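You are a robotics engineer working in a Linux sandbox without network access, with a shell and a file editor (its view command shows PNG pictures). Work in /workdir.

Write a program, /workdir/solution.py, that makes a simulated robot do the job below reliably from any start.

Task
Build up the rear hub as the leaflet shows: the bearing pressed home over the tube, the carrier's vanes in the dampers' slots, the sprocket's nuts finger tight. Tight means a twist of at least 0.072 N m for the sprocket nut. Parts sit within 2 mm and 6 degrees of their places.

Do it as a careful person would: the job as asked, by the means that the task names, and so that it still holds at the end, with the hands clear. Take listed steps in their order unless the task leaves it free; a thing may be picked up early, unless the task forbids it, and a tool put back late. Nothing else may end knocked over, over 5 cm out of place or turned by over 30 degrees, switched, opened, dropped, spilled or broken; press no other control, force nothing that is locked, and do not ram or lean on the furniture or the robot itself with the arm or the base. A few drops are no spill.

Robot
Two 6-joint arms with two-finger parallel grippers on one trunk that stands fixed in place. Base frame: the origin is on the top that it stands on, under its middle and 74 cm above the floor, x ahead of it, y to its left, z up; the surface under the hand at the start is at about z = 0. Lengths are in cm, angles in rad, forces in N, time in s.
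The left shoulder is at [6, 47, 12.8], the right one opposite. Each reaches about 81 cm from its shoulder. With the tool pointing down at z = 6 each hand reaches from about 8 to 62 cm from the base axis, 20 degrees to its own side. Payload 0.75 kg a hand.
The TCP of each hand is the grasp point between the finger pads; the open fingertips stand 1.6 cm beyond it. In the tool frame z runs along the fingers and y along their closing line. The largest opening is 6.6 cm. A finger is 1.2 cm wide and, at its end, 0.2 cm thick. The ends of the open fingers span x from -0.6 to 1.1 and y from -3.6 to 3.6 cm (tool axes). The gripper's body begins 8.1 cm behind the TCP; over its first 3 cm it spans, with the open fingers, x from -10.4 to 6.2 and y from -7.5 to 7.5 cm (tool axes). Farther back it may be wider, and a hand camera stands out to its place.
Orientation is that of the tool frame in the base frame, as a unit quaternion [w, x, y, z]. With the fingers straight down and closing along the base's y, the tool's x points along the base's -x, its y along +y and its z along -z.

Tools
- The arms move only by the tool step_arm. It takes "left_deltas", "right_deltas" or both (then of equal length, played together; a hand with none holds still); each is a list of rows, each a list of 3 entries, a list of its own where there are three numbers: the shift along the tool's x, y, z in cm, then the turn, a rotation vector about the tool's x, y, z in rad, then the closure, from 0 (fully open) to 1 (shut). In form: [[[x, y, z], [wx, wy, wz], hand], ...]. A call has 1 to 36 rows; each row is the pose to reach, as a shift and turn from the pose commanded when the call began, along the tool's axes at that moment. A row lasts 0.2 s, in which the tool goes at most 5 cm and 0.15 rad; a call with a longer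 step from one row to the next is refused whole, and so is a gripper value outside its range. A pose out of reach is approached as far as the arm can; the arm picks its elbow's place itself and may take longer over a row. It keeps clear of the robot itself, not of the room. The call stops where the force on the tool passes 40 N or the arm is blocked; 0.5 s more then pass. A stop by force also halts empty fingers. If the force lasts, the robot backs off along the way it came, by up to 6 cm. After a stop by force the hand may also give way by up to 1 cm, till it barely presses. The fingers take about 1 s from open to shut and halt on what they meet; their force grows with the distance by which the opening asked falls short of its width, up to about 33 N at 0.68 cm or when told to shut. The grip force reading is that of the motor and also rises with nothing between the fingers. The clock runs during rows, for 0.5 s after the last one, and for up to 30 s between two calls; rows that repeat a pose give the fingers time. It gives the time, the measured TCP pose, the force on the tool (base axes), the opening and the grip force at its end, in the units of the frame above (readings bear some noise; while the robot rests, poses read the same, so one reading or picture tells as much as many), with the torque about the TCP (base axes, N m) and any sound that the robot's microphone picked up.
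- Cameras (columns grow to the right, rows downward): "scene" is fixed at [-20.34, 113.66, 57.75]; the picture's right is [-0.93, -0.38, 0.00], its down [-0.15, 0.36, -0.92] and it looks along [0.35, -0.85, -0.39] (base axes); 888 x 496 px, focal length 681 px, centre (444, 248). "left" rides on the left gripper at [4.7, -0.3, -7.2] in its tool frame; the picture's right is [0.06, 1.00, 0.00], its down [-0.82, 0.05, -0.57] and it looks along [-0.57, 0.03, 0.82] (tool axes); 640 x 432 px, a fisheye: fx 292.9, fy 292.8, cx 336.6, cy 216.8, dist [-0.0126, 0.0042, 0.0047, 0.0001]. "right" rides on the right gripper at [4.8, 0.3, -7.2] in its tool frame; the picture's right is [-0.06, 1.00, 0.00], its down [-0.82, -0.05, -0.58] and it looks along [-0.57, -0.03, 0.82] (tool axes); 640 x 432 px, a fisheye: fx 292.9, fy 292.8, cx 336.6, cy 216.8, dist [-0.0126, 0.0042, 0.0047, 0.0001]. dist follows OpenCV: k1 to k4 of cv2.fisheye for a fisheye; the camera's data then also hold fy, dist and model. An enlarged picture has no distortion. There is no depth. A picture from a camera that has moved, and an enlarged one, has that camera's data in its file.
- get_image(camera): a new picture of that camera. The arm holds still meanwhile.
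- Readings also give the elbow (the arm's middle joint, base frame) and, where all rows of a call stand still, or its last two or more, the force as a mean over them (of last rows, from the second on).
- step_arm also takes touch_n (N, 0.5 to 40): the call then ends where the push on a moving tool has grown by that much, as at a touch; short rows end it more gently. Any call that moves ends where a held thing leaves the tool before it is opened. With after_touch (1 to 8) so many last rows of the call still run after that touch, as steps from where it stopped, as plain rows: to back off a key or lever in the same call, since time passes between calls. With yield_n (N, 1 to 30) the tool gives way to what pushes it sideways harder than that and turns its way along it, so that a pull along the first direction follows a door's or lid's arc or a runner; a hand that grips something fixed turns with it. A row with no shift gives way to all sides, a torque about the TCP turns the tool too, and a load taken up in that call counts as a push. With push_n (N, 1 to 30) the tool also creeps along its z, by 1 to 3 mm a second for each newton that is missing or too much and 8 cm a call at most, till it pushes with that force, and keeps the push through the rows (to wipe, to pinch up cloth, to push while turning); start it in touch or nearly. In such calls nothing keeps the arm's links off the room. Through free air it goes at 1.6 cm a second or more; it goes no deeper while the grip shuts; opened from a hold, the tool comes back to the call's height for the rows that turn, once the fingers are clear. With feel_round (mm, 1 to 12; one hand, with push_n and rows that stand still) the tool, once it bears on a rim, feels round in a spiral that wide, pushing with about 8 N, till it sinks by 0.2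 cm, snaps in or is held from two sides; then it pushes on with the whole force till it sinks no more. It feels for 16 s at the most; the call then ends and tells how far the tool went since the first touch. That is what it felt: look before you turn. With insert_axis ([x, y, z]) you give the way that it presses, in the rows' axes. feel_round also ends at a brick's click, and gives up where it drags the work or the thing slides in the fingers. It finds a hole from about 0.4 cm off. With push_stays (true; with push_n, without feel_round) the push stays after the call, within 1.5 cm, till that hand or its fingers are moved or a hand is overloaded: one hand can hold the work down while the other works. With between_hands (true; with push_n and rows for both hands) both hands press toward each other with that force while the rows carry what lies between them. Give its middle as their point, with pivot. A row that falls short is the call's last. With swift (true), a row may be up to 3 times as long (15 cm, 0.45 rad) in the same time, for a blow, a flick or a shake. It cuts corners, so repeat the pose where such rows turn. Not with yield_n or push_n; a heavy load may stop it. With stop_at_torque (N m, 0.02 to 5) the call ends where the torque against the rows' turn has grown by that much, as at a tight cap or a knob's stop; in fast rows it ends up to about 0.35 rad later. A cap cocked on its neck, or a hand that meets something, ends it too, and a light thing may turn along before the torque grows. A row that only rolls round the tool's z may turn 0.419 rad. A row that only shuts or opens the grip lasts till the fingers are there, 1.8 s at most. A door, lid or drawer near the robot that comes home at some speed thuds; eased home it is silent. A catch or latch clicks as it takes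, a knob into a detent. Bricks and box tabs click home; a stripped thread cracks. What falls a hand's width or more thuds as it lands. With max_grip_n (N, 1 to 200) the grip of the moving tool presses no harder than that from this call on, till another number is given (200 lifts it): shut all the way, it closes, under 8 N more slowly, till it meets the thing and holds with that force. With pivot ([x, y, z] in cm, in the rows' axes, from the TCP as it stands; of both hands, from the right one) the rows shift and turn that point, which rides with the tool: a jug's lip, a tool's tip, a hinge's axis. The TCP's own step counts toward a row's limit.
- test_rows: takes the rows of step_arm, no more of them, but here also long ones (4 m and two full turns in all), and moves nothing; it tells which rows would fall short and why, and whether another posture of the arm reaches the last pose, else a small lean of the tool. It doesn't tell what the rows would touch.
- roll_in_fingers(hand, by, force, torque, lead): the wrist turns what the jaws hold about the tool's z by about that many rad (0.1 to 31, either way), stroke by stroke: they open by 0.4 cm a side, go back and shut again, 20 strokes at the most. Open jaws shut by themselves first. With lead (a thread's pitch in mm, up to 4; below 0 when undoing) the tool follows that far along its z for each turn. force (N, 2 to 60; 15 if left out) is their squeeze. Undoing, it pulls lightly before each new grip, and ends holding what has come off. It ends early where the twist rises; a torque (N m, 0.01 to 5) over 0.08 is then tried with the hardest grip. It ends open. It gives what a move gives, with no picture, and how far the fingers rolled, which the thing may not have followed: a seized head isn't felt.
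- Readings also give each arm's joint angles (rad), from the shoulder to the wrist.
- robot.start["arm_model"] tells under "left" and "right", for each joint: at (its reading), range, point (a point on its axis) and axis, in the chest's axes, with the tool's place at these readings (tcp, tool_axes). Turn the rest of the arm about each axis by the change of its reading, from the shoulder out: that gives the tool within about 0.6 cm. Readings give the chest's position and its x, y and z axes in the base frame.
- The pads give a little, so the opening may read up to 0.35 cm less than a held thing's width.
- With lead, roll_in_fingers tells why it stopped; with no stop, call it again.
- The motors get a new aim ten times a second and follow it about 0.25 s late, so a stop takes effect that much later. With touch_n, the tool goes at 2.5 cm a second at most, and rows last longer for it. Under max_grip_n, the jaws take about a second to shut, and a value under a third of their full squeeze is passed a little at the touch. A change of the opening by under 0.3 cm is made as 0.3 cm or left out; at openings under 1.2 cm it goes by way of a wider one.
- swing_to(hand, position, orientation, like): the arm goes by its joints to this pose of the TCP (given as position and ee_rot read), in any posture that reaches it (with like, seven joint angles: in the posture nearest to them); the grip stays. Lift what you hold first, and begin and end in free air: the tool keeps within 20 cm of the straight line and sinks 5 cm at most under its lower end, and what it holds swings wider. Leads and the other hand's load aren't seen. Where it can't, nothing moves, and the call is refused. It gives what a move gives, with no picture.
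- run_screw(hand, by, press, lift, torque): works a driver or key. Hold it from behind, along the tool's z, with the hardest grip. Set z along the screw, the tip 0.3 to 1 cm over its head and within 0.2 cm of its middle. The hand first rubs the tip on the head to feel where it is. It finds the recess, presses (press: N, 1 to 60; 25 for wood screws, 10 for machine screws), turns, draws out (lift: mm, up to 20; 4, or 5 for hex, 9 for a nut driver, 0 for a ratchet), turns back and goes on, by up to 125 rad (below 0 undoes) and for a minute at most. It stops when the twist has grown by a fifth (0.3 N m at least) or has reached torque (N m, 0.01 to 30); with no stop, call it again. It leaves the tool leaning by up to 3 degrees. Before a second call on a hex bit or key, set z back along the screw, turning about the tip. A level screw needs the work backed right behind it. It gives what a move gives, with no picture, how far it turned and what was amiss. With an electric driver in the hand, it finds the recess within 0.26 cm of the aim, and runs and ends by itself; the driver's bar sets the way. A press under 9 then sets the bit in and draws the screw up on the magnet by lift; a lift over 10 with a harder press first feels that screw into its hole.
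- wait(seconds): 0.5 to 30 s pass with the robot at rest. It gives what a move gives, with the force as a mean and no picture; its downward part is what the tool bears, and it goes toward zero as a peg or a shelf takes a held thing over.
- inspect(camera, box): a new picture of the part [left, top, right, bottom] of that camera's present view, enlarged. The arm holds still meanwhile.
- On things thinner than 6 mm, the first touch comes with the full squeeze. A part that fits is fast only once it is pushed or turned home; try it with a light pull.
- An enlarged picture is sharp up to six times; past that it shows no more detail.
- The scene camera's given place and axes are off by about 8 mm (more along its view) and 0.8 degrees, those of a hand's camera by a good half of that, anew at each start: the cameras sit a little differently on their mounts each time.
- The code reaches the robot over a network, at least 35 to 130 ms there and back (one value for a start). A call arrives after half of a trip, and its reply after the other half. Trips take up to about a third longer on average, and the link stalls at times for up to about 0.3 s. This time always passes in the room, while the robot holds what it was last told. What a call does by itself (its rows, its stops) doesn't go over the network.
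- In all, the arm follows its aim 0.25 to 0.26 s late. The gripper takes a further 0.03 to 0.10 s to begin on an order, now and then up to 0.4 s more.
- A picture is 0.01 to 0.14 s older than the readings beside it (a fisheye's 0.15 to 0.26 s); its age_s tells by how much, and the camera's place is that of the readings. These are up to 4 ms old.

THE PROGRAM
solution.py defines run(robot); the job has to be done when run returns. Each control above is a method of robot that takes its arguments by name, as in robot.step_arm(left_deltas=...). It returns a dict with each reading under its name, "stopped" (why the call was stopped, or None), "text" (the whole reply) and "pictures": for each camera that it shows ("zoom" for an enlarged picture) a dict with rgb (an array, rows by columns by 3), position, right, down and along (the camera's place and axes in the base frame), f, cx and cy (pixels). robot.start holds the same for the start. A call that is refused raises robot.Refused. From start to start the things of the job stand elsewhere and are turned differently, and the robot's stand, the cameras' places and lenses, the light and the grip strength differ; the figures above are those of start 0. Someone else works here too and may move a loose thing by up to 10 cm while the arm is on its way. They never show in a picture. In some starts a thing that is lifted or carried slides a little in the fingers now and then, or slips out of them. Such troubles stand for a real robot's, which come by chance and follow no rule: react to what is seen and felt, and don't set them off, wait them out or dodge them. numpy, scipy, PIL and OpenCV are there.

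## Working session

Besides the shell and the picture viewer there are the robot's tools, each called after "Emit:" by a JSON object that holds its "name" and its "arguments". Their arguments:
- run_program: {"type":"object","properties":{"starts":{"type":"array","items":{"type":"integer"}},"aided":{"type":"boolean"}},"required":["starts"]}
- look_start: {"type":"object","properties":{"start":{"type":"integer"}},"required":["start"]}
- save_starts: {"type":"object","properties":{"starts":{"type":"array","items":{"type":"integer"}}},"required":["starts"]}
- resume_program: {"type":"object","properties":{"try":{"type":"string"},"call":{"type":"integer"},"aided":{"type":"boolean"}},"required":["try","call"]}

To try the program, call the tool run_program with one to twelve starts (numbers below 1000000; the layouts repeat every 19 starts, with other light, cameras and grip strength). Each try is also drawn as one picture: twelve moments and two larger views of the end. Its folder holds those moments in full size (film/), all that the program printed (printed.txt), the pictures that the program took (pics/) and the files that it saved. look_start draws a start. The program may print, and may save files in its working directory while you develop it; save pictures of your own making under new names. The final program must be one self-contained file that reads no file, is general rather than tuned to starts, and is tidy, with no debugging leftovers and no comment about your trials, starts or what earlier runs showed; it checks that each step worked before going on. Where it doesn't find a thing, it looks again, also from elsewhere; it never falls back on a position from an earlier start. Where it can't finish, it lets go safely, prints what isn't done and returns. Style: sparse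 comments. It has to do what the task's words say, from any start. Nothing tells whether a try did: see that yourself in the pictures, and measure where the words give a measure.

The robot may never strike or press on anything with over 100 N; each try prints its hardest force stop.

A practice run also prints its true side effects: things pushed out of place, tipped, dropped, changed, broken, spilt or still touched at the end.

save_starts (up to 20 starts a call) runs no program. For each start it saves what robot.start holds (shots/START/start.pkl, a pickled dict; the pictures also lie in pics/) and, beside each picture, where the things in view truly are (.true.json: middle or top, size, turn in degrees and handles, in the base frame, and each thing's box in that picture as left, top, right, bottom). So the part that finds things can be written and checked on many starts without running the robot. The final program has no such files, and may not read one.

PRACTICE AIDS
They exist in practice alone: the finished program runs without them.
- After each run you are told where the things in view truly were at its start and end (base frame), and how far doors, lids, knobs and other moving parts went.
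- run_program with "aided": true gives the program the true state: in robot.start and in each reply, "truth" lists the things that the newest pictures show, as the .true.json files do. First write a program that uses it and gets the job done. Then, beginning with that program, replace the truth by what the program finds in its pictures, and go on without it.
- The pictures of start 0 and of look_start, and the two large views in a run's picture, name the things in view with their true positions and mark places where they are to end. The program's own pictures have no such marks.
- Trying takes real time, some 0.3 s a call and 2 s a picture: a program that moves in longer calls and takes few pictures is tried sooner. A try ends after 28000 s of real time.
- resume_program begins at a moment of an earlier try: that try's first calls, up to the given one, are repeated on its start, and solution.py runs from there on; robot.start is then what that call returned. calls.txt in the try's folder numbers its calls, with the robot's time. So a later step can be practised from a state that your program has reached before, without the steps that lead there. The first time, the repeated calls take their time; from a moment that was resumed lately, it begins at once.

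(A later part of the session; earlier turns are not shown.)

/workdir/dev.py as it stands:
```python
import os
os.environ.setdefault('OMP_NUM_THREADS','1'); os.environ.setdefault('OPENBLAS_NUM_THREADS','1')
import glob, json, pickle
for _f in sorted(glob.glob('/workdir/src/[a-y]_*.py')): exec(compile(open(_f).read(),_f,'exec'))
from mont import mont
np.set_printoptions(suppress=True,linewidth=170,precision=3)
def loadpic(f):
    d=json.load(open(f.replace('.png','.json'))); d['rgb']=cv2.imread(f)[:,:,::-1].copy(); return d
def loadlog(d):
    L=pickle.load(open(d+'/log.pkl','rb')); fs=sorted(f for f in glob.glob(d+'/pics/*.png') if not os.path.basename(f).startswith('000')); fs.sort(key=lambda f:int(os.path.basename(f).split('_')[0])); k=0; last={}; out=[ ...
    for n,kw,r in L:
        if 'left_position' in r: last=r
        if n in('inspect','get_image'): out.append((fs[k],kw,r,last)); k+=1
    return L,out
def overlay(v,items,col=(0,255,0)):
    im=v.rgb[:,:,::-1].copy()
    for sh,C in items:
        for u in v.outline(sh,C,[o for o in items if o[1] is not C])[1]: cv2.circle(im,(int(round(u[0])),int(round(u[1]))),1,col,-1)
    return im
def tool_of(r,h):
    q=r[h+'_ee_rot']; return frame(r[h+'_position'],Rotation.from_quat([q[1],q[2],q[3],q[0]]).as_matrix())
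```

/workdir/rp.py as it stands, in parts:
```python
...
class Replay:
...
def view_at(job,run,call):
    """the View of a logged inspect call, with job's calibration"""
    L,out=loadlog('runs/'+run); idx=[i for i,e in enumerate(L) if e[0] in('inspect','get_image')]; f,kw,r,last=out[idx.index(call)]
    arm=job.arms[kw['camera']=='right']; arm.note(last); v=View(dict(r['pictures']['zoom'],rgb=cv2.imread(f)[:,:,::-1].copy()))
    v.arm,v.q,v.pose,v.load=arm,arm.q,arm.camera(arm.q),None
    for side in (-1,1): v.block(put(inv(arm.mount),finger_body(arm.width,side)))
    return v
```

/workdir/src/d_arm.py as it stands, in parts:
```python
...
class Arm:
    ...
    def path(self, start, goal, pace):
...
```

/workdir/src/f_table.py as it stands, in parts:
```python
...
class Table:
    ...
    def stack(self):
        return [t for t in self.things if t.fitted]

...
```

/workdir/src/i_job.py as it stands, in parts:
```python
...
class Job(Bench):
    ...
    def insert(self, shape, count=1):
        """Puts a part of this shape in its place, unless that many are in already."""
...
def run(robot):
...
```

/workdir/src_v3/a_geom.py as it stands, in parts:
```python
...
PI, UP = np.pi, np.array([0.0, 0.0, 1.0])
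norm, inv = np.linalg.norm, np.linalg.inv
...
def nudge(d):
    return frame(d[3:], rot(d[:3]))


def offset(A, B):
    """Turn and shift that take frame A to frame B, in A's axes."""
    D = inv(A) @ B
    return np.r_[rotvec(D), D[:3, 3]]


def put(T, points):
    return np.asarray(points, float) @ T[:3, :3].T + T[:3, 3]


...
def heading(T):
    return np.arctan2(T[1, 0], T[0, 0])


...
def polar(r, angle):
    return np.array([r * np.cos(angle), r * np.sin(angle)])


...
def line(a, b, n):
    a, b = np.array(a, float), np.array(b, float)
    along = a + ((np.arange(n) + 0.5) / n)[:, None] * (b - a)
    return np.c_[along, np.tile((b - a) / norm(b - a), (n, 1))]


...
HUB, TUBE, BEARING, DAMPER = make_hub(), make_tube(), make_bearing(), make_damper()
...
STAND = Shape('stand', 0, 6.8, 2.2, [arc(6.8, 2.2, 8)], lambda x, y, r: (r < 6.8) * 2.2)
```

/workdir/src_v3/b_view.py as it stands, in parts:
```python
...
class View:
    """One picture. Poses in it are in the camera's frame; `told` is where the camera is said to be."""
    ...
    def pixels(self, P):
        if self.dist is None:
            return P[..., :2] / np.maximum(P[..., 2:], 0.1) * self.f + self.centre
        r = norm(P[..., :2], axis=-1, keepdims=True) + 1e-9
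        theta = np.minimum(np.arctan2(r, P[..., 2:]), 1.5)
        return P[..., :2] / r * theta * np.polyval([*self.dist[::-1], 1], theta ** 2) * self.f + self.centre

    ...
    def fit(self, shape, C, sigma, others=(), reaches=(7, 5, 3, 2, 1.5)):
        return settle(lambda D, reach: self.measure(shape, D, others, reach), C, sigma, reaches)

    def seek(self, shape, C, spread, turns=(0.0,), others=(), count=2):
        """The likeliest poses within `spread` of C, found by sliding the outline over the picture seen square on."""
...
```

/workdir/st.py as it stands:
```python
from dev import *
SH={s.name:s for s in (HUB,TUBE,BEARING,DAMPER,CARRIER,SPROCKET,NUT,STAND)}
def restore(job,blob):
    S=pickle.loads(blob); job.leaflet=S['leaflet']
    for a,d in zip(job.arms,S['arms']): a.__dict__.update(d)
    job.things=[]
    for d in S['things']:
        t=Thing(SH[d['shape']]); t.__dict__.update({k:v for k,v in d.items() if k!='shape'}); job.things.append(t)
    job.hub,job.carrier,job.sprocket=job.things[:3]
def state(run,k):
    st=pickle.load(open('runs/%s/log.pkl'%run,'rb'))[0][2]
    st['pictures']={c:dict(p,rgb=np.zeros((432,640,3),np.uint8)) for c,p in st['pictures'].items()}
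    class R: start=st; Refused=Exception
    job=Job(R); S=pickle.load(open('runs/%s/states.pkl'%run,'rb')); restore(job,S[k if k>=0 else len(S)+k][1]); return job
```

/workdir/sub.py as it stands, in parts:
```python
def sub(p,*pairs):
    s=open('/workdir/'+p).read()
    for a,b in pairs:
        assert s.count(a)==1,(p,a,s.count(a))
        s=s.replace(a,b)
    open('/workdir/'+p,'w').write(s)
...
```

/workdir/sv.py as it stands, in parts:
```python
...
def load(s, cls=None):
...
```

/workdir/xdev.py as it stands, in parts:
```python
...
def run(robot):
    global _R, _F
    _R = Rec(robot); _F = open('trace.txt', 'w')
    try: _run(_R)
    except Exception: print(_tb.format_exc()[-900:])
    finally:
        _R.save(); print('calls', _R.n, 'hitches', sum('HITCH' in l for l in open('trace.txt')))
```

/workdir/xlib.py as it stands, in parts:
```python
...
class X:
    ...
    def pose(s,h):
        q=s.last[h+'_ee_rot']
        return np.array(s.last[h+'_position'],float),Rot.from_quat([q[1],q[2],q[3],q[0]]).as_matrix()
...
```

View /tmp/m.png

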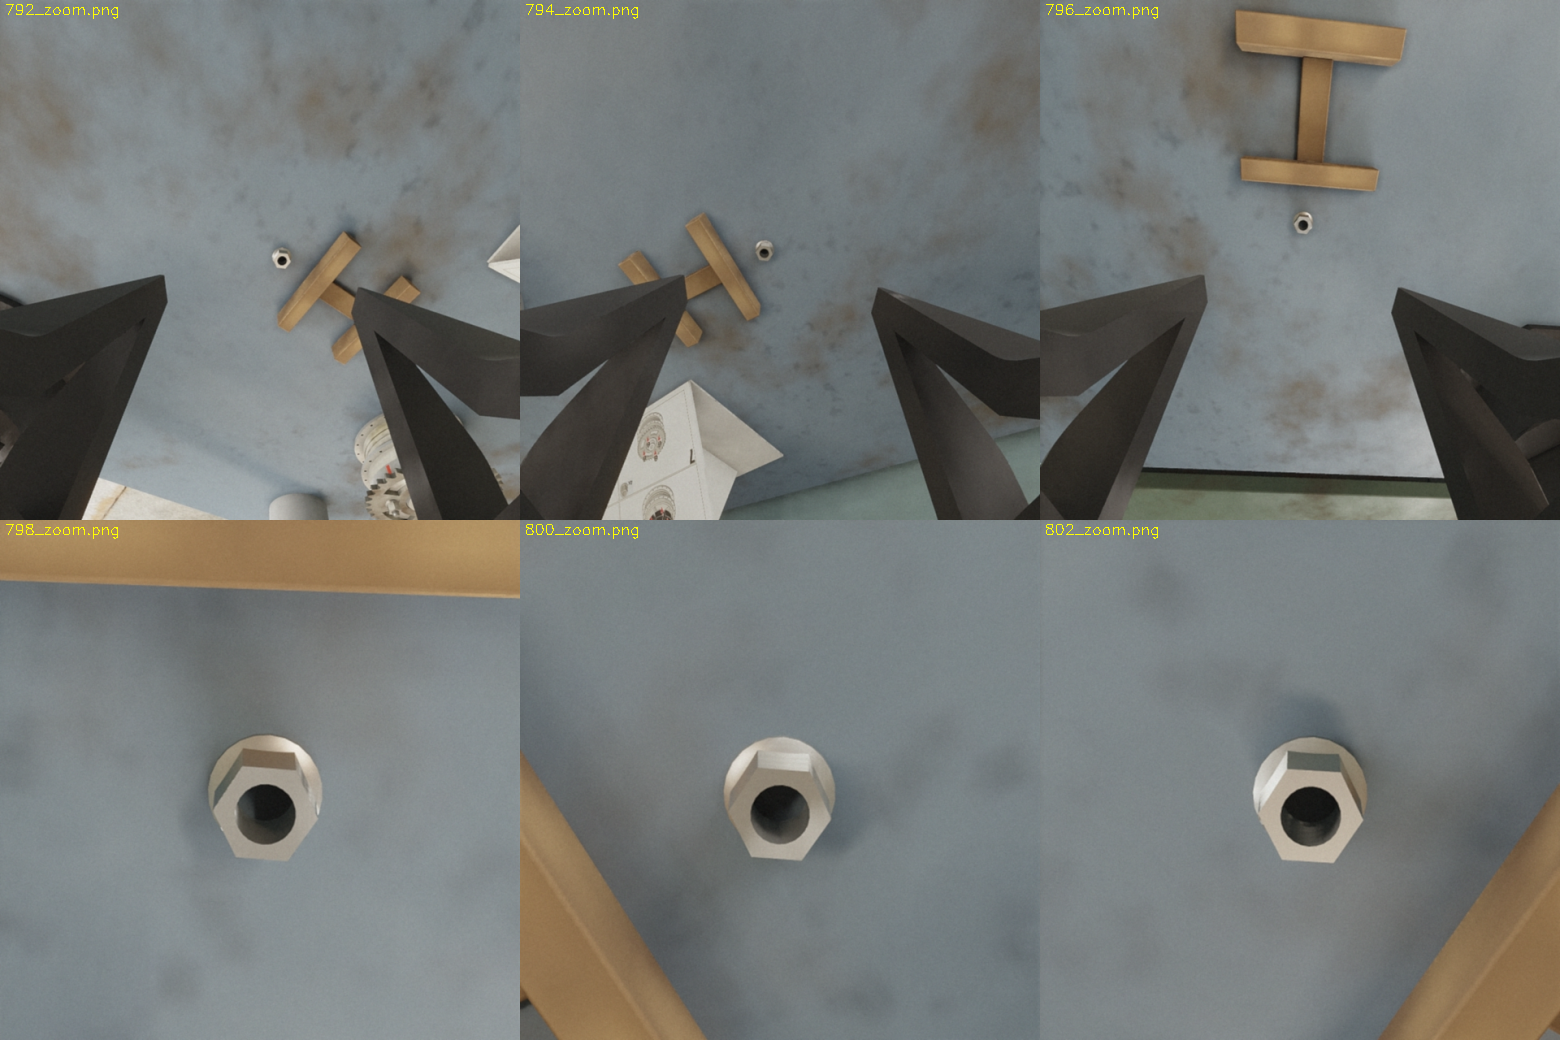

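```bash
cd /workdir && cat > /tmp/stand.py <<'E'
import sys; sys.path.insert(0,'/workdir')
from st import *
from rp import view_at
job=state('034_start240',13)
S=[t for t in job.things if t.shape is STAND][0]; print(S.pose[:3,3],np.degrees(heading(S.pose)))
ims=[]
for c in (740,742,744):
    v=view_at(job,'034_start240',c)
    for z in (2.2,0):
        g=(np.arange(640)-319.5)*0.025
        X,Y=np.meshgrid(g,g); P=np.stack([S.pose[0,3]+X,S.pose[1,3]+Y,0*X+z],-1)
        uv=v.pixels(put(inv(v.pose),P)).astype(np.float32)
        im=cv2.remap(v.rgb,uv,None,cv2.INTER_CUBIC)[:,:,::-1].copy()
        for k in range(-7,8):
            cv2.line(im,(320+40*k,0),(320+40*k,639),(0,255,0) if k else (0,0,255),1); cv2.line(im,(0,320+40*k),(639,320+40*k),(0,255,0) if k else (0,0,255),1)
        ims.append(im)
cv2.imwrite('/tmp/m.png',np.vstack([np.hstack(ims[0::2]),np.hstack(ims[1::2])]))
E
python3 /tmp/stand.py
```

```text
[34.743 20.839  0.   ] -0.2731755763805613
```

View /tmp/m.png

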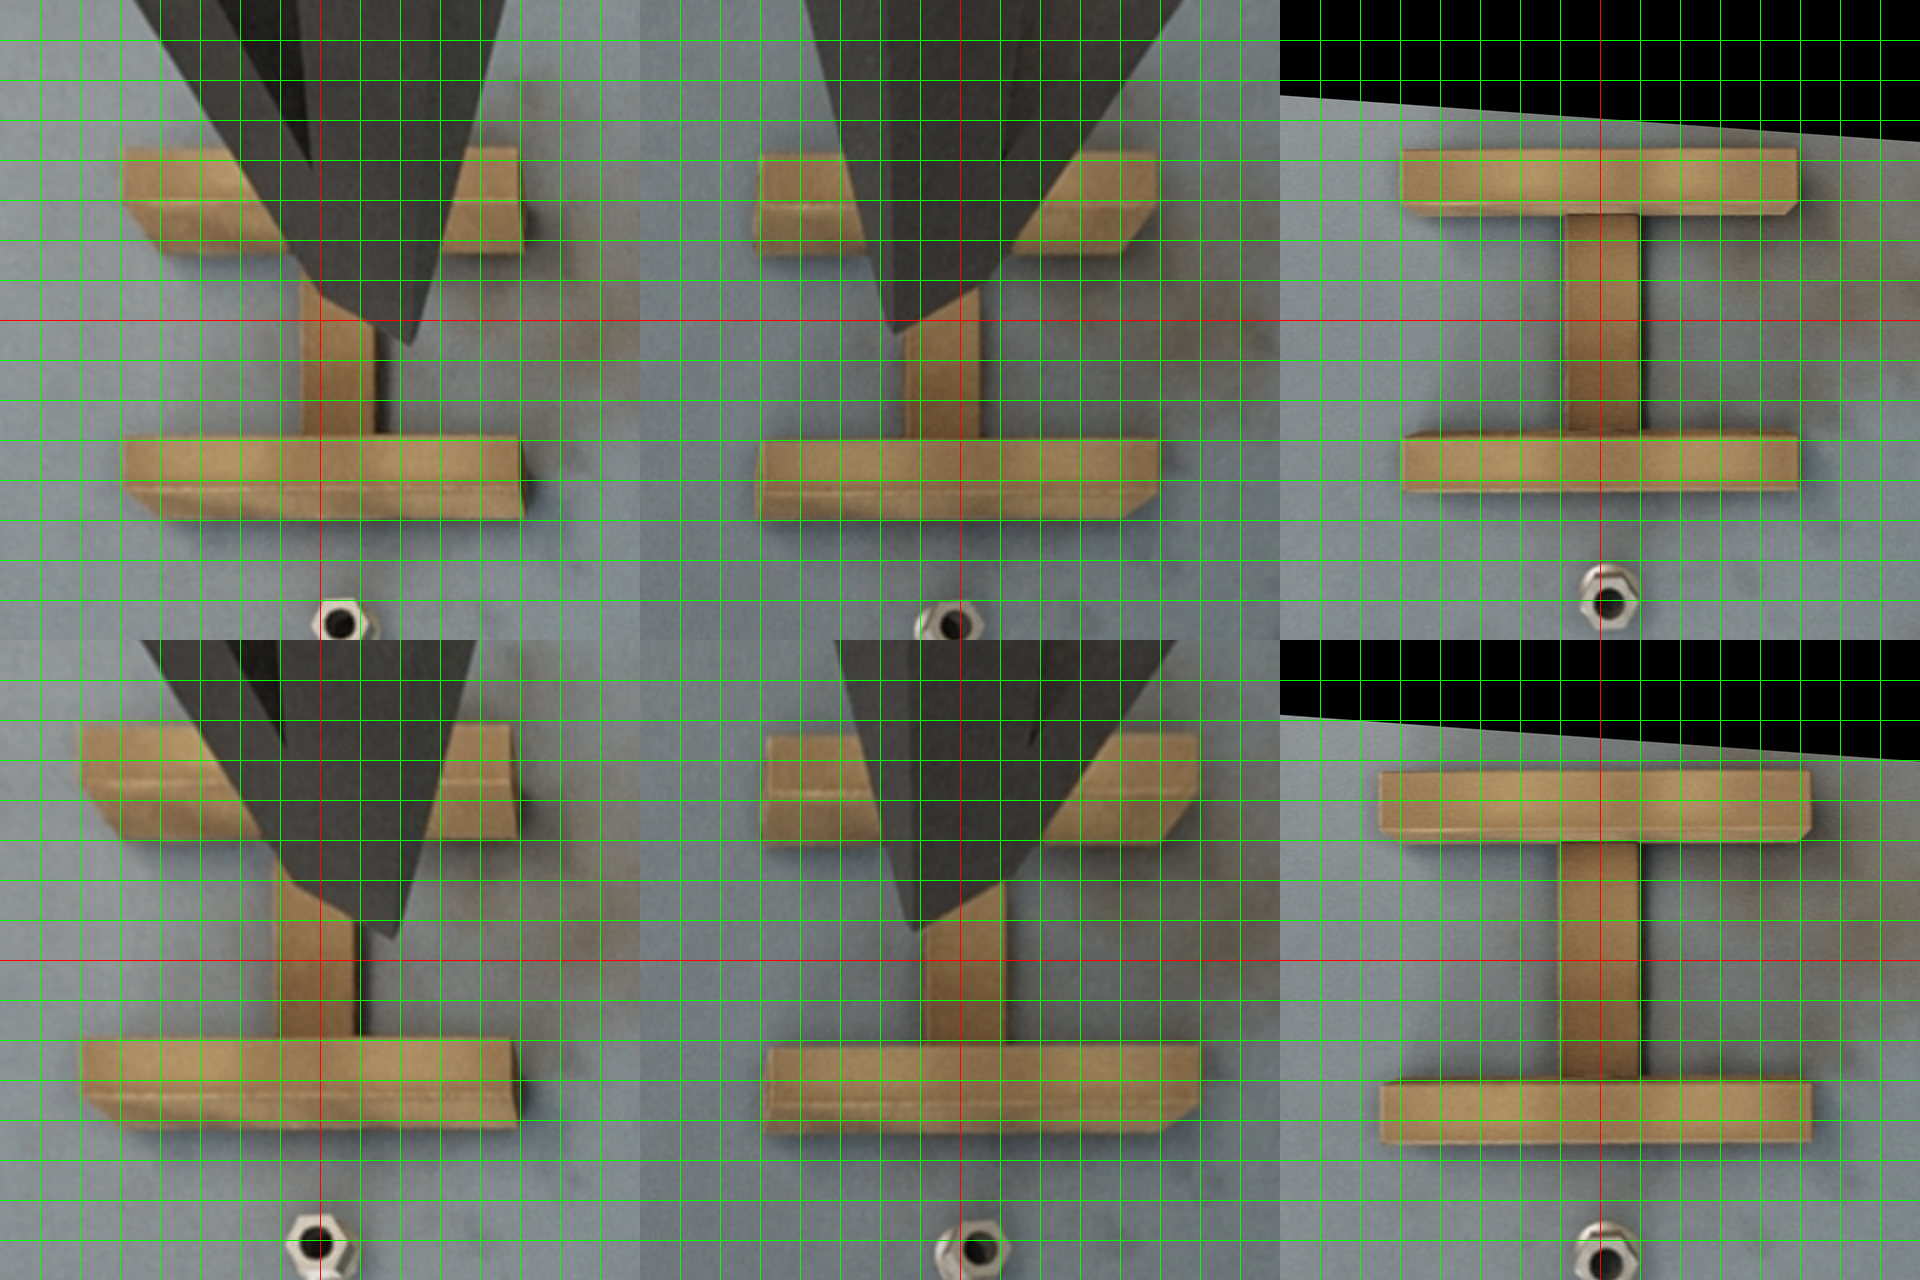

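```bash
cd /workdir && grep -H -B3 -A7 "damper is not in its seat" runs/03[14]_*/trace.txt | cut -c6-200 | sed 's/_start/_/; s/trace.txt//' ; echo; grep -H -B7 -A6 "fingers have not got the nut" runs/03[14]_*/trace.txt | cut -c6-170 | sed 's/_start/_/; s/trace.txt//'
```

```text
031_229/- 245    lower left 0.11 push 5.9
031_229/- 245    let go (16.78 1.90 5.49 | 169.9 tilt 0.5) hand tilt 2
031_229/- 248    match r damper 0.42 n131 [0.03 -0.07 -1.65 deg | 0.05 0.06 0.57] true d(-0.1 0.0) z[4.3, 8.7] yaw 1 tilt 14
031_229/: 248 !! HITCH the damper is not in its seat
031_229/- 248  LOOK FOR damper
031_229/- 254    match r hub 0.76 n390 [-0.02 0.08 -0.05 deg | -0.01 0.03 0.02] true d(-0.2 -0.1) z[0.0, 7.1] yaw 0 tilt 0
031_229/- 254    identify damper 3 [16.7  1.9  4. ] 12.0 -> 0.35 ('(16.65 1.61 5.44 | 167.7 tilt 16.5)', 'true d(-0.2 0.0) z[4.3, 8.7] yaw 1 tilt 14')
031_229/- 260    identify damper 3 [16.8  1.9  6.6] 1.2 -> 0.34 ('(16.71 1.68 5.28 | 168.5 tilt 14.3)', 'true d(-0.3 -0.0) z[4.3, 8.7] yaw 1 tilt 14')
031_229/- 260    FIND damper askew  (16.71 1.68 5.28 | 168.5 tilt 14.3)
031_229/- 260  GRASP damper right (16.71 1.68 5.28 | 168.5 tilt 14.3) span 50 cost 4.3 q5 1.5 w 3.05/3.8 tilt 14
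031_229/- 262    match r damper 0.70 n149 [-1.12 -2.15 0.08 deg | -0.01 -0.08 -0.20] true d(-0.3 -0.0) z[4.3, 8.7] yaw 1 tilt 14

031_230/- 391    lower left 0.23 push 9.1
031_230/- 391    let go (20.97 3.32 5.49 | 93.4 tilt 0.3) hand tilt 0
031_230/- 394    match r damper 0.62 n105 [2.11 1.81 -1.19 deg | -0.13 0.21 0.38] true d(-0.2 0.1) z[4.6, 7.0] yaw 1 tilt 0
031_230/: 394 !! HITCH the damper is not in its seat
031_230/- 394  LOOK FOR damper
031_230/- 401    match l hub 0.77 n392 [-0.01 0.00 0.00 deg | -0.05 0.06 0.14] true d(-0.2 -0.1) z[0.0, 7.1] yaw -0 tilt 0
031_230/- 401    identify damper 3 [20.8  3.2  4. ] 12.0 -> 0.36 ('(20.84 3.20 4.70 | 93.1 tilt 4.0)', 'true d(-0.2 0.0) z[4.6, 7.0] yaw -0 tilt 0')
031_230/- 407    identify damper 3 [20.8  3.3  5.9] 1.2 -> 0.29 ('(20.82 3.33 4.55 | 93.1 tilt 3.2)', 'true d(-0.2 -0.1) z[4.6, 7.0] yaw -0 tilt 0')
031_230/- 407    FIND damper  fitted (20.86 3.39 4.60 | 93.4 tilt 0.0)
031_230/- 407 STEP 7 insert ['damper', 4] t 0
031_230/- 407  GRASP damper right (7.13 -15.10 0.00 | 125.5 tilt 0.0) span 32 cost 0.0 q5 1.3 w 2.98/4.8 tilt 0

034_239/- 288    lower left -0.00 push 0.8
034_239/- 288    let go (22.08 3.50 5.49 | 94.6 tilt 0.2) hand tilt 0
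034_239/- 291    match r damper 0.47 n103 [0.04 -0.14 -0.20 deg | 0.01 0.09 -0.01] true d(-1.0 0.0) z[4.6, 7.0] yaw 1 tilt 0
034_239/: 291 !! HITCH the damper is not in its seat
034_239/- 291  LOOK FOR damper
034_239/- 298    match l hub 0.69 n352 [0.06 -0.12 0.52 deg | 0.01 -0.22 -0.29] true d(-0.9 0.2) z[0.0, 7.1] yaw -0 tilt 0
034_239/- 298    identify damper 3 [22.   3.4  4. ] 12.0 -> 0.35 ('(21.95 2.98 4.31 | 96.4 tilt 8.2)', 'true d(-1.0 0.3) z[4.6, 7.0] yaw -0 tilt 0')
034_239/- 304    identify damper 3 [21.9  3.1  5.5] 1.2 -> 0.23 ('(21.98 3.07 4.26 | 95.5 tilt 6.7)', 'true d(-1.0 0.2) z[4.6, 7.0] yaw 0 tilt 0')
034_239/- 304    FIND damper askew  (21.98 3.07 4.26 | 95.5 tilt 6.7)
034_239/- 304  GRASP damper left (21.98 3.07 4.26 | 95.5 tilt 6.7) span 47 cost 4.3 q5 0.3 w 3.05/3.8 tilt 7
034_239/- 306    match l damper 0.58 n111 [-0.44 3.12 2.90 deg | 0.03 -0.10 0.27] true d(-1.1 0.1) z[4.6, 7.0] yaw -2 tilt 0

034_242/- 229    lower left 0.01 push 1.2
034_242/- 229    let go (24.26 -5.54 5.48 | -67.9 tilt 1.1) hand tilt 3
034_242/- 232    match r damper 0.49 n128 [-0.34 -0.20 -1.09 deg | 0.09 -0.02 -0.06] true d(0.2 0.2) z[4.6, 7.0] yaw -0 tilt 0
034_242/: 232 !! HITCH the damper is not in its seat
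034_242/- 232  LOOK FOR damper
034_242/- 238    match r hub 0.64 n431 [-0.04 0.05 -0.01 deg | -0.06 -0.06 0.01] true d(0.2 0.2) z[0.0, 7.1] yaw 1 tilt 0

034_244/- 264    lower left 0.06 push 4.7
034_244/- 264    let go (19.20 0.72 5.39 | 166.2 tilt 1.0) hand tilt 1
034_244/- 267    match r damper 0.52 n132 [0.34 -0.25 0.09 deg | 0.02 -0.06 0.11] true d(-0.2 -0.0) z[4.6, 7.0] yaw 1 tilt 0
034_244/: 267 !! HITCH the damper is not in its seat
034_244/- 267  LOOK FOR damper
034_244/- 273    match r hub 0.74 n365 [-0.13 0.04 0.11 deg | -0.05 -0.12 0.05] true d(-0.2 0.1) z[0.0, 7.1] yaw 1 tilt 0
034_244/- 273    identify damper 3 [19.1  0.7  4. ] 12.0 -> 0.38 ('(19.09 0.63 4.58 | 166.5 tilt 4.5)', 'true d(-0.2 -0.0) z[4.6, 7.0] yaw 1 tilt 0')
034_244/- 279    identify damper 3 [19.1  0.7  5.8] 1.2 -> 0.27 ('(19.21 0.69 4.57 | 167.0 tilt 5.3)', 'true d(-0.2 -0.0) z[4.6, 7.0] yaw 1 tilt 0')
034_244/- 279    FIND damper  fitted (19.03 0.57 4.61 | 166.9 tilt 0.0)
034_244/- 279 STEP 7 insert ['damper', 4] t 0
034_244/- 279  GRASP damper right (59.51 -26.76 0.00 | -38.6 tilt 0.0) span 57 cost 0.0 q5 -0.1 w 2.98/4.8 tilt 0

034_245/- 218    lower left 0.06 push 1.1
034_245/- 218    let go (27.73 -2.45 5.31 | -16.7 tilt 0.4) hand tilt 2
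034_245/- 221    match r damper 0.47 n118 [-0.20 -0.16 0.58 deg | 0.02 0.03 0.12] true d(-0.7 -0.5) z[4.6, 7.0] yaw -1 tilt 0
034_245/: 221 !! HITCH the damper is not in its seat
034_245/- 221  LOOK FOR damper
034_245/- 227    match r hub 0.80 n386 [-0.14 0.16 0.15 deg | -0.00 0.08 0.07] true d(-0.6 -0.5) z[0.0, 7.1] yaw -1 tilt 0
034_245/- 227    identify damper 3 [27.8 -2.6  4. ] 12.0 -> 0.36 ('(27.76 -2.47 4.60 | -16.5 tilt 3.2)', 'true d(-0.6 -0.6) z[4.6, 7.0] yaw -0 tilt 0')
034_245/- 233    identify damper 3 [27.7 -2.4  5.8] 1.2 -> 0.33 ('(27.75 -2.42 4.42 | -16.4 tilt 0.5)', 'true d(-0.7 -0.6) z[4.6, 7.0] yaw -1 tilt 0')
034_245/- 233    FIND damper  fitted (27.69 -2.55 4.51 | -16.4 tilt 0.0)
034_245/- 233 STEP 6 insert ['damper', 3] t 0
034_245/- 233  GRASP damper right (53.39 -37.58 0.00 | 158.9 tilt 0.0) span 48 cost 0.0 q5 -0.5 w 2.98/4.8 tilt 0

034_239/- 572    lower left 0.02 push 1.7
034_239/- 574    roll 4.66 q5 2.85 z 9.19 Mz 0.00 w 1.20 [0.0, -2.5, 3.2] 
034_239/- 577    lower left -0.01 push -0.5
034_239/- 579    roll 5.23 q5 2.84 z 9.22 Mz 0.02 w 1.20 [-0.6, 1.8, 0.0] 
034_239/- 582    lower left -0.36 push 0.5
034_239/- 584    roll 5.23 q5 2.84 z 8.65 Mz 0.02 w 1.20 [-0.6, -0.4, -0.9] 
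034_239/- 587    lower left 0.06 push -1.1
034_239/: 588 !! HITCH the fingers have not got the nut
034_239/- 590    lane (array([21.011,  0.019]), array([21.011,  0.019])) []
034_239/- 592    match l sprocket 0.71 n188 [0.46 -0.36 -0.11 deg | 0.02 0.09 0.02] true d(-1.0 0.2) z[7.7, 8.3] yaw -0 tilt 0
034_239/- 593    match l nut 0.71 n120 [-0.21 -0.03 -29.60 deg | -0.04 0.04 -0.32] true d(-0.9 0.2) z[8.7, 9.8] yaw 0 tilt 0
034_239/- 593    match l nut 0.73 n120 [-0.18 -0.01 30.41 deg | -0.03 0.05 -0.30] true d(-0.9 0.2) z[8.7, 9.8] yaw 0 tilt 0
034_239/- 593    match l nut 0.71 n120 [-0.06 -0.17 -29.61 deg | -0.02 0.05 -0.29] true d(-0.9 0.2) z[8.7, 9.8] yaw 0 tilt 0
034_239/- 593    match l nut 0.70 n120 [0.04 -0.19 -29.63 deg | -0.01 0.06 -0.27] true d(-0.9 0.2) z[8.7, 9.8] yaw 0 tilt 0

034_239/- 767    lower left 0.03 push -0.3
034_239/- 769    roll 5.24 q5 2.84 z 8.98 Mz 0.02 w 1.20 [0.6, -2.3, 0.0] 
034_239/- 776    lower left -0.06 push -0.3
034_239/- 778    roll 5.24 q5 2.84 z 8.74 Mz 0.02 w 1.20 [1.6, -3.5, 0.1] 
034_239/- 782    lower left -0.05 push 0.1
034_239/- 784    roll 5.24 q5 2.84 z 8.73 Mz 0.02 w 1.20 [0.8, 1.1, 0.4] 
034_239/- 787    lower left 0.07 push -0.5
034_239/: 788 !! HITCH the fingers have not got the nut
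034_239/- 790    lane (array([20.981,  0.337]), array([20.981,  0.337])) []
034_239/- 792    match l sprocket 0.74 n246 [0.39 -0.31 0.60 deg | -0.07 0.07 -0.01] true d(-1.0 0.2) z[7.7, 8.3] yaw 0 tilt 0
034_239/- 793    match l nut 0.68 n116 [0.01 -0.09 12.19 deg | -0.01 0.06 -0.69] true d(-1.0 0.2) z[8.3, 9.4] yaw -0 tilt 0
034_239/- 793    match l nut 0.67 n115 [0.02 0.01 -47.83 deg | -0.01 0.06 -0.68] true d(-1.0 0.2) z[8.3, 9.4] yaw -0 tilt 0
034_239/- 793    match l nut 0.66 n115 [0.08 -0.05 -47.84 deg | -0.01 0.06 -0.66] true d(-1.0 0.2) z[8.3, 9.4] yaw -0 tilt 0
034_239/- 793    match l nut 0.65 n115 [0.13 -0.05 -47.86 deg | -0.00 0.07 -0.65] true d(-1.0 0.2) z[8.3, 9.4] yaw -0 tilt 0

034_246/- 423    match r nut 0.76 n121 [-0.01 -0.15 0.16 deg | -0.00 -0.05 0.09] true d(-0.4 0.0) z[9.0, 10.1] yaw 0 tilt 0
034_246/- 423    match r nut 0.76 n121 [0.04 -0.22 0.13 deg | 0.00 -0.05 0.10] true d(-0.4 0.0) z[9.0, 10.1] yaw 0 tilt 0
034_246/- 435    lower left -0.02 push 1.0
034_246/- 437    roll 4.98 q5 2.84 z 9.37 Mz -0.02 w 1.21 [-0.2, 0.6, 5.5] 
034_246/- 440    lower left -0.06 push -1.3
034_246/- 442    roll 5.24 q5 2.84 z 9.38 Mz 0.02 w 1.21 [0.4, 0.7, 0.4] 
034_246/- 445    lower left -0.55 push 0.0
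034_246/: 446 !! HITCH the fingers have not got the nut
034_246/- 448    lane (array([24.107, -0.926]), array([24.107, -0.926])) []
034_246/- 450    match r sprocket 0.76 n316 [0.08 -0.03 -0.06 deg | -0.03 0.06 0.01] true d(-0.2 0.1) z[7.7, 8.3] yaw 0 tilt 0
034_246/- 451    match r nut 0.77 n121 [-0.10 -0.11 16.05 deg | -0.01 -0.06 -0.12] true d(-0.3 0.1) z[8.8, 9.9] yaw 0 tilt 0
034_246/- 451    match r nut 0.78 n121 [-0.06 -0.16 16.03 deg | -0.00 -0.06 -0.12] true d(-0.3 0.1) z[8.8, 9.9] yaw 0 tilt 0
034_246/- 451    match r nut 0.78 n121 [-0.04 -0.27 16.01 deg | 0.01 -0.05 -0.10] true d(-0.3 0.1) z[8.8, 9.9] yaw 0 tilt 0
034_246/- 451    match r nut 0.78 n121 [-0.02 -0.28 16.01 deg | 0.01 -0.05 -0.09] true d(-0.3 0.1) z[8.8, 9.9] yaw 0 tilt 0
```

```bash
cd /workdir && cat > cs.py <<'E'
# collects the pictures of check_seat from replays -> /tmp/cs.pkl
import sys
from rp import *
out=[]
old=Job.check_seat
def new(self,arm,thing):
    look=arm.look; got=[]
    def lk(*a,**k): v=look(*a,**k); got.append(v); return v
    arm.look=lk; pose=thing.pose.copy(); rest=thing.rest
    cov=[(t.shape.name,t.pose.copy(),t.rest) for t in self.stack if t is not thing]
    ok=True
    try: old(self,arm,thing)
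    except Hitch: ok=False; raise
    finally:
        del arm.look; v=got[0]
        out.append(dict(run=RUN,n=R.n,shape=thing.shape.name,pose=pose,rest=rest,others=cov,ok=ok,rgb=v.rgb,f=v.f,centre=v.centre,vpose=v.pose,free=v.free))
Job.check_seat=new
def stop(*a): raise StopIteration('end')
Job.fit_nut=stop
for RUN in sys.argv[2:]:
    R=Replay(RUN)
    try: run(R)
    except (StopIteration,IndexError) as e: print(RUN,e,len(out),flush=True)
pickle.dump(out,open(sys.argv[1],'wb'))
E
(python3 cs.py /tmp/cs1.pkl 034_start228 034_start234 034_start238 034_start239 034_start240 > /tmp/o1 2>&1 & python3 cs.py /tmp/cs2.pkl 034_start241 034_start243 034_start244 034_start245 034_start246 > /tmp/o2 2>&1; wait); cat /tmp/o1 /tmp/o2
```

```text
034_start228 end 8
034_start234 end 16
Not done: bearing, pressing the bearing, damper 1, damper 2, damper 3, damper 4, carrier, sprocket, nut 1, nut 2, nut 3, nut 4, centring the carrier (the bearing is out of reach)
034_start239 end 27
034_start240 end 35
034_start241 end 8
Not done: bearing, pressing the bearing, damper 1, damper 2, damper 3, damper 4, carrier, sprocket, nut 1, nut 2, nut 3, nut 4, centring the carrier (the bearing is out of reach)
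034_start244 end 18
034_start245 end 26
034_start246 end 34
```

```bash
cd /workdir && ls -la /tmp/cs*.pkl && cat > cs2.py <<'E'
from st import *
def cases():
    for f in ('/tmp/cs1.pkl','/tmp/cs2.pkl'):
        for d in pickle.load(open(f,'rb')):
            v=View(dict(rgb=d['rgb'],f=d['f'][0],cx=d['centre'][0]+.5,cy=d['centre'][1]+.5,right=(1,0,0),down=(0,1,0),along=(0,0,1),position=(0,0,0)))
            v.pose=d['vpose']; v.free=d['free'].copy(); v.load=None; v.rgb=d['rgb']
            d['cov']=[(SH[n],inv(v.pose)@P) for n,P,r in d['others'] if r+SH[n].height>d['rest']]
            yield d,v
if __name__=='__main__':
    ims=[]
    for d,v in cases():
        shape=SH[d['shape']]; C=inv(v.pose)@d['pose']; cov=d['cov']
        level=max((v.fit(shape,D,(0.005,0.005,0.04,0.2,0.2,0.12),cov) for D in [C]+v.seek(shape,C,0.4,np.arange(-2,3)*.3/shape.radius if shape.fold else (0.,),cov)),key=lambda m:m.score)
        cocked=max([v.fit(shape,C@nudge((*polar(lean,k*PI/4),0,0,0,0.6*lean*shape.radius)),(0.05,0.05,0.04,0.25,0.25,0.25),cov,(12,8,5,3,2,1.5)) for lean in (.1,.2,.3) for k in range(8)],key=lambda m:m.score)
        o=offset(C,cocked.pose)
        print(d['run'][-3:],d['n'],d['shape'],d['ok'],'level %.2f n%d'%(level.score,level.samples),offset(C,level.pose)[3:].round(2),'cocked %.2f n%d'%(cocked.score,cocked.samples),np.degrees(o[:3]).round(1),o[3:].round(2))
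        if shape is DAMPER and not d['ok']: ims+=[v.rgb[:,:,::-1],overlay(v,[(shape,level.pose)]+cov),overlay(v,[(shape,cocked.pose)]+cov)]
    cv2.imwrite('/tmp/m.png',np.vstack([np.hstack(ims[i:i+3]) for i in range(0,len(ims),3)]))
E
python3 cs2.py
```

```text
-rw-r--r-- 1 agent agent 57389951 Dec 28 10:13 /tmp/cs1.pkl
-rw-r--r-- 1 agent agent 55750154 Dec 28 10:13 /tmp/cs2.pkl
228 169 tube True level 0.69 n87 [ 0.   -0.03  0.4 ] cocked 0.25 n46 [-0.3 10.1  0. ] [ 0.15  0.05 -0.2 ]
228 195 bearing True level 0.77 n164 [ 0.02 -0.03  0.14] cocked 0.78 n164 [-0.1  0.2  0. ] [ 0.02 -0.03  0.15]
228 278 damper True level 0.68 n107 [ 0.15  0.05 -0.09] cocked 0.69 n106 [-0.3  0.2 -0.1] [ 0.13  0.03 -0.08]
228 308 damper True level 0.61 n135 [ 0.02 -0.04 -0.02] cocked 0.70 n132 [ 2.8  2.  -0.6] [-0.04  0.05  0.01]
228 332 damper True level 0.46 n132 [0.01 0.03 0.13] cocked 0.58 n133 [-0.  -2.7  0.9] [0.03 0.11 0.57]
228 360 damper True level 0.54 n135 [-0.02 -0.02 -0.17] cocked 0.60 n134 [-1.2  0.8 -0.2] [-0.04 -0.04  0.17]
228 385 carrier True level 0.72 n326 [ 0.06 -0.02 -0.01] cocked 0.72 n326 [-0.   0.1 -0. ] [ 0.06 -0.02 -0.01]
228 415 sprocket True level 0.82 n305 [0.01 0.09 0.01] cocked 0.82 n305 [ 0.  -0.1  0. ] [0.01 0.09 0.01]
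234 173 tube True level 0.68 n75 [-0.22  0.03  0.36] cocked 0.18 n66 [ 7.4  2.1 -0.1] [ 0.19  0.32 -0.28]
234 204 bearing True level 0.74 n172 [0.05 0.05 0.16] cocked 0.74 n173 [-0.1  0.4  0. ] [0.04 0.05 0.17]
234 248 damper True level 0.65 n134 [ 0.01 -0.1  -0.07] cocked 0.72 n132 [-2.1 -0.2 -0.6] [ 0.01 -0.17 -0.04]
234 274 damper True level 0.56 n105 [ 0.06 -0.04 -0.14] cocked 0.59 n106 [-1.1  1.1  0.3] [ 0.08 -0.11 -0.28]
234 306 damper True level 0.74 n99 [ 0.08 -0.   -0.2 ] cocked 0.77 n99 [-0.3  1.1 -0.4] [ 0.04 -0.01 -0.19]
234 334 damper True level 0.69 n108 [ 0.05  0.   -0.22] cocked 0.70 n106 [-0.8  2.4 -1. ] [-0.03 -0.04 -0.26]
234 365 carrier True level 0.73 n331 [-0.04 -0.14 -0.07] cocked 0.73 n331 [-0. -0. -0.] [-0.04 -0.14 -0.07]
234 394 sprocket True level 0.78 n266 [-0.02  0.03 -0.01] cocked 0.78 n266 [ 0.   0.1 -0.3] [-0.02  0.03 -0.01]
238 143 tube True level 0.78 n74 [-0.18 -0.    0.37] cocked 0.24 n64 [ 3.1  0.5 -0.1] [ 0.32 -0.02 -0.3 ]
238 174 bearing False level 0.32 n158 [-0.09  0.08  0.15] cocked 0.62 n166 [ -4.6 -11.4   1.1] [ 0.1  -0.    0.51]
239 156 tube True level 0.84 n76 [-0.06  0.11  0.3 ] cocked 0.37 n21 [ 0.1 18.5 -0. ] [-0.13 -0.02  0.09]
239 187 bearing True level 0.76 n166 [ 0.01 -0.04  0.13] cocked 0.76 n166 [0.2 0.3 0. ] [-0.   -0.04  0.14]
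239 230 damper True level 0.64 n132 [ 0.07 -0.15 -0.22] cocked 0.66 n131 [ 1.1  1.2 -1.7] [ 0.03 -0.01  0.27]
239 259 damper True level 0.65 n102 [ 0.1  -0.06 -0.24] cocked 0.71 n99 [ 0.1  2.4 -0.7] [ 0.01 -0.07 -0.2 ]
239 291 damper False level 0.73 n107 [ 0.06  0.07 -0.17] cocked 0.72 n104 [0.3 1.6 0.9] [ 0.    0.09 -0.14]
239 371 damper True level 0.57 n131 [-0.16  0.1   0.04] cocked 0.62 n121 [ 4.   2.3 -0.4] [-0.23  0.22  0.19]
239 405 damper True level 0.58 n133 [-0.01  0.03 -0.01] cocked 0.69 n131 [-3.2 -0.1  0.4] [-0.02 -0.01 -0.07]
239 430 carrier True level 0.74 n330 [-0.03 -0.05 -0.01] cocked 0.74 n329 [ 0.2  0.3 -0.5] [-0.03 -0.05 -0.01]
239 456 sprocket True level 0.71 n290 [-0.07 -0.03 -0.02] cocked 0.71 n290 [ 0.3 -0.5 -0.1] [-0.07 -0.03 -0.02]
240 216 tube True level 0.73 n81 [-0.16 -0.03  0.32] cocked 0.23 n92 [ 2.7 -5.2 -0.3] [ 0.67 -0.07 -0.07]
240 286 bearing True level 0.70 n174 [ 0.08 -0.03  0.19] cocked 0.70 n174 [-0.1  0.4 -0. ] [ 0.07 -0.03  0.21]
240 332 damper True level 0.67 n104 [ 0.07  0.05 -0.17] cocked 0.71 n99 [-0.5  1.2  0.7] [ 0.03  0.02 -0.13]
240 358 damper True level 0.58 n136 [ 0.05 -0.12 -0.03] cocked 0.66 n132 [ 3.8  0.6 -0.9] [ 0.04  0.01 -0.02]
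240 383 damper True level 0.56 n113 [ 0.03 -0.02  0.11] cocked 0.61 n109 [ 0.6  0.9 -0.6] [-0.01  0.02  0.05]
240 413 damper True level 0.51 n102 [-0.05  0.11  0.2 ] cocked 0.69 n108 [-0.2  0.9  0.2] [ 0.03  0.03 -0.21]
240 437 carrier True level 0.74 n345 [-0.08 -0.12 -0.05] cocked 0.74 n345 [-0.1 -0.   0.1] [-0.08 -0.12 -0.05]
240 469 sprocket True level 0.73 n285 [ 0.02  0.03 -0.02] cocked 0.73 n285 [-0.1  0.2 -0.9] [ 0.02  0.03 -0.02]
241 99 tube True level 0.84 n82 [-0.09 -0.07  0.41] cocked 0.29 n89 [ 0.1  1.2 -0. ] [ 0.08 -0.02  0.31]
241 127 bearing True level 0.74 n151 [-0.24  0.01  0.05] cocked 0.33 n148 [  0.3 -12.    0.1] [ 0.14  0.   -0.32]
241 168 damper True level 0.52 n93 [-0.3  -0.3   0.45] cocked 0.64 n93 [0.2 1.6 1.1] [-0.17  0.   -0.1 ]
241 192 damper True level 0.56 n97 [ 0.02 -0.07 -0.27] cocked 0.61 n89 [ 2.4 -1.2  0.1] [-0.23  0.34  0.55]
241 219 damper True level 0.53 n131 [-0.19  0.03  0.09] cocked 0.64 n133 [-3.  -0.6  1. ] [-0.18 -0.    0.1 ]
241 251 damper True level 0.53 n132 [ 0.05 -0.03 -0.11] cocked 0.57 n108 [-1.8  2.2  0.1] [ 0.01 -0.03 -0.08]
241 274 carrier True level 0.68 n338 [-0.16 -0.02 -0.07] cocked 0.69 n338 [-0.4  0.2 -0.1] [-0.16 -0.03 -0.07]
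241 301 sprocket True level 0.79 n287 [-0.03 -0.06 -0.02] cocked 0.79 n287 [ 0.3 -0.3  0.1] [-0.03 -0.06 -0.02]
243 147 tube True level 0.86 n80 [-0.12 -0.04  0.35] cocked 0.27 n64 [-3.9  5.8 -0.1] [-0.14 -0.08 -0.3 ]
243 176 bearing False level 0.23 n157 [-0.36 -0.15  0.44] cocked 0.76 n162 [  8.2 -22.   -1.5] [-0.13  0.02  0.79]
244 124 tube True level 0.80 n82 [-0.07 -0.01  0.44] cocked 0.32 n26 [  1.3 -15.5   0.2] [-0.13  0.13  0.16]
244 153 bearing True level 0.73 n171 [ 0.06 -0.02  0.16] cocked 0.73 n169 [-0.2  0.3  0. ] [ 0.05 -0.02  0.17]
244 202 damper True level 0.51 n132 [0.05 0.03 0.32] cocked 0.67 n131 [-3.  -1.9  0.1] [ 0.1  -0.01  0.04]
244 231 damper True level 0.65 n133 [ 0.04 -0.11 -0.06] cocked 0.70 n132 [-1.3  0.8 -0.8] [ 0.02 -0.14 -0.04]
244 267 damper False level 0.51 n132 [ 0.02 -0.06  0.11] cocked 0.72 n130 [ 4.4 -1.2 -0.1] [0.08 0.1  0.14]
244 314 damper True level 0.48 n96 [-0.07  0.09 -0.29] cocked 0.52 n101 [ 2.7 -4.6 -1.2] [-0.14 -0.18  0.68]
244 343 carrier True level 0.73 n333 [-0.01  0.02  0.01] cocked 0.73 n333 [-0.  -0.3 -0.4] [-0.01  0.02  0.01]
244 370 sprocket True level 0.74 n289 [-0.04  0.05  0.03] cocked 0.74 n288 [-0.3 -0.1 -0.4] [-0.04  0.05  0.04]
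245 126 tube True level 0.93 n80 [-0.08  0.02  0.46] cocked 0.28 n92 [-1.2 -0.4  0.1] [ 0.29 -0.08  0.22]
245 157 bearing True level 0.73 n174 [0.02 0.07 0.09] cocked 0.72 n173 [-0.   1.7  0.1] [-0.02  0.07  0.14]
245 196 damper True level 0.64 n115 [ 0.16  0.06 -0.13] cocked 0.76 n121 [2.5 1.5 0.8] [ 0.1   0.13 -0.13]
245 221 damper False level 0.50 n110 [0.   0.03 0.1 ] cocked 0.66 n129 [-7.   0.4  0.5] [-0.01 -0.17  0.3 ]
245 262 damper True level 0.61 n133 [ 0.02  0.06 -0.07] cocked 0.70 n135 [2.9 0.8 0.7] [-0.    0.16 -0.06]
245 303 damper True level 0.68 n96 [-0.    0.01 -0.24] cocked 0.73 n95 [-0.8  1.4 -0.8] [-0.06 -0.04 -0.16]
245 330 carrier True level 0.71 n344 [ 0.06 -0.01 -0.07] cocked 0.71 n344 [-0.1 -0.4 -0. ] [ 0.07 -0.01 -0.07]
245 363 sprocket True level 0.75 n285 [ 0.    0.01 -0.02] cocked 0.75 n285 [ 0.2 -0.1  0.3] [ 0.    0.01 -0.02]
246 179 tube True level 0.84 n78 [-0.04  0.02  0.33] cocked 0.21 n59 [  8.1 -14.2  -0.7] [ 0.08 -0.37  0.22]
246 202 bearing True level 0.76 n163 [-0.03 -0.02  0.14] cocked 0.76 n163 [0.2 0.2 0. ] [-0.03 -0.02  0.15]
246 238 damper True level 0.70 n97 [ 0.09 -0.04 -0.13] cocked 0.74 n101 [ 0.3  2.9 -0.8] [-0.02 -0.05 -0.09]
246 267 damper True level 0.53 n129 [ 0.08 -0.1  -0.18] cocked 0.64 n125 [ 2.3  4.4 -1.2] [-0.04 -0.01 -0.13]
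246 295 damper True level 0.73 n109 [ 0.03  0.07 -0.15] cocked 0.74 n107 [-0.8  1.4 -0.2] [-0.01  0.01 -0.22]
246 332 damper True level 0.60 n116 [-0.09 -0.04 -0.26] cocked 0.59 n128 [ 1.6  3.9 -2.4] [-0.19  0.05 -0.14]
246 362 carrier True level 0.73 n350 [-0.07 -0.13  0.03] cocked 0.73 n350 [ 0.   0.2 -0.3] [-0.07 -0.13  0.03]
246 396 sprocket True level 0.72 n285 [-0.05 -0.04  0.02] cocked 0.72 n285 [ 0.  -0.1  0.1] [-0.05 -0.04  0.02]
```

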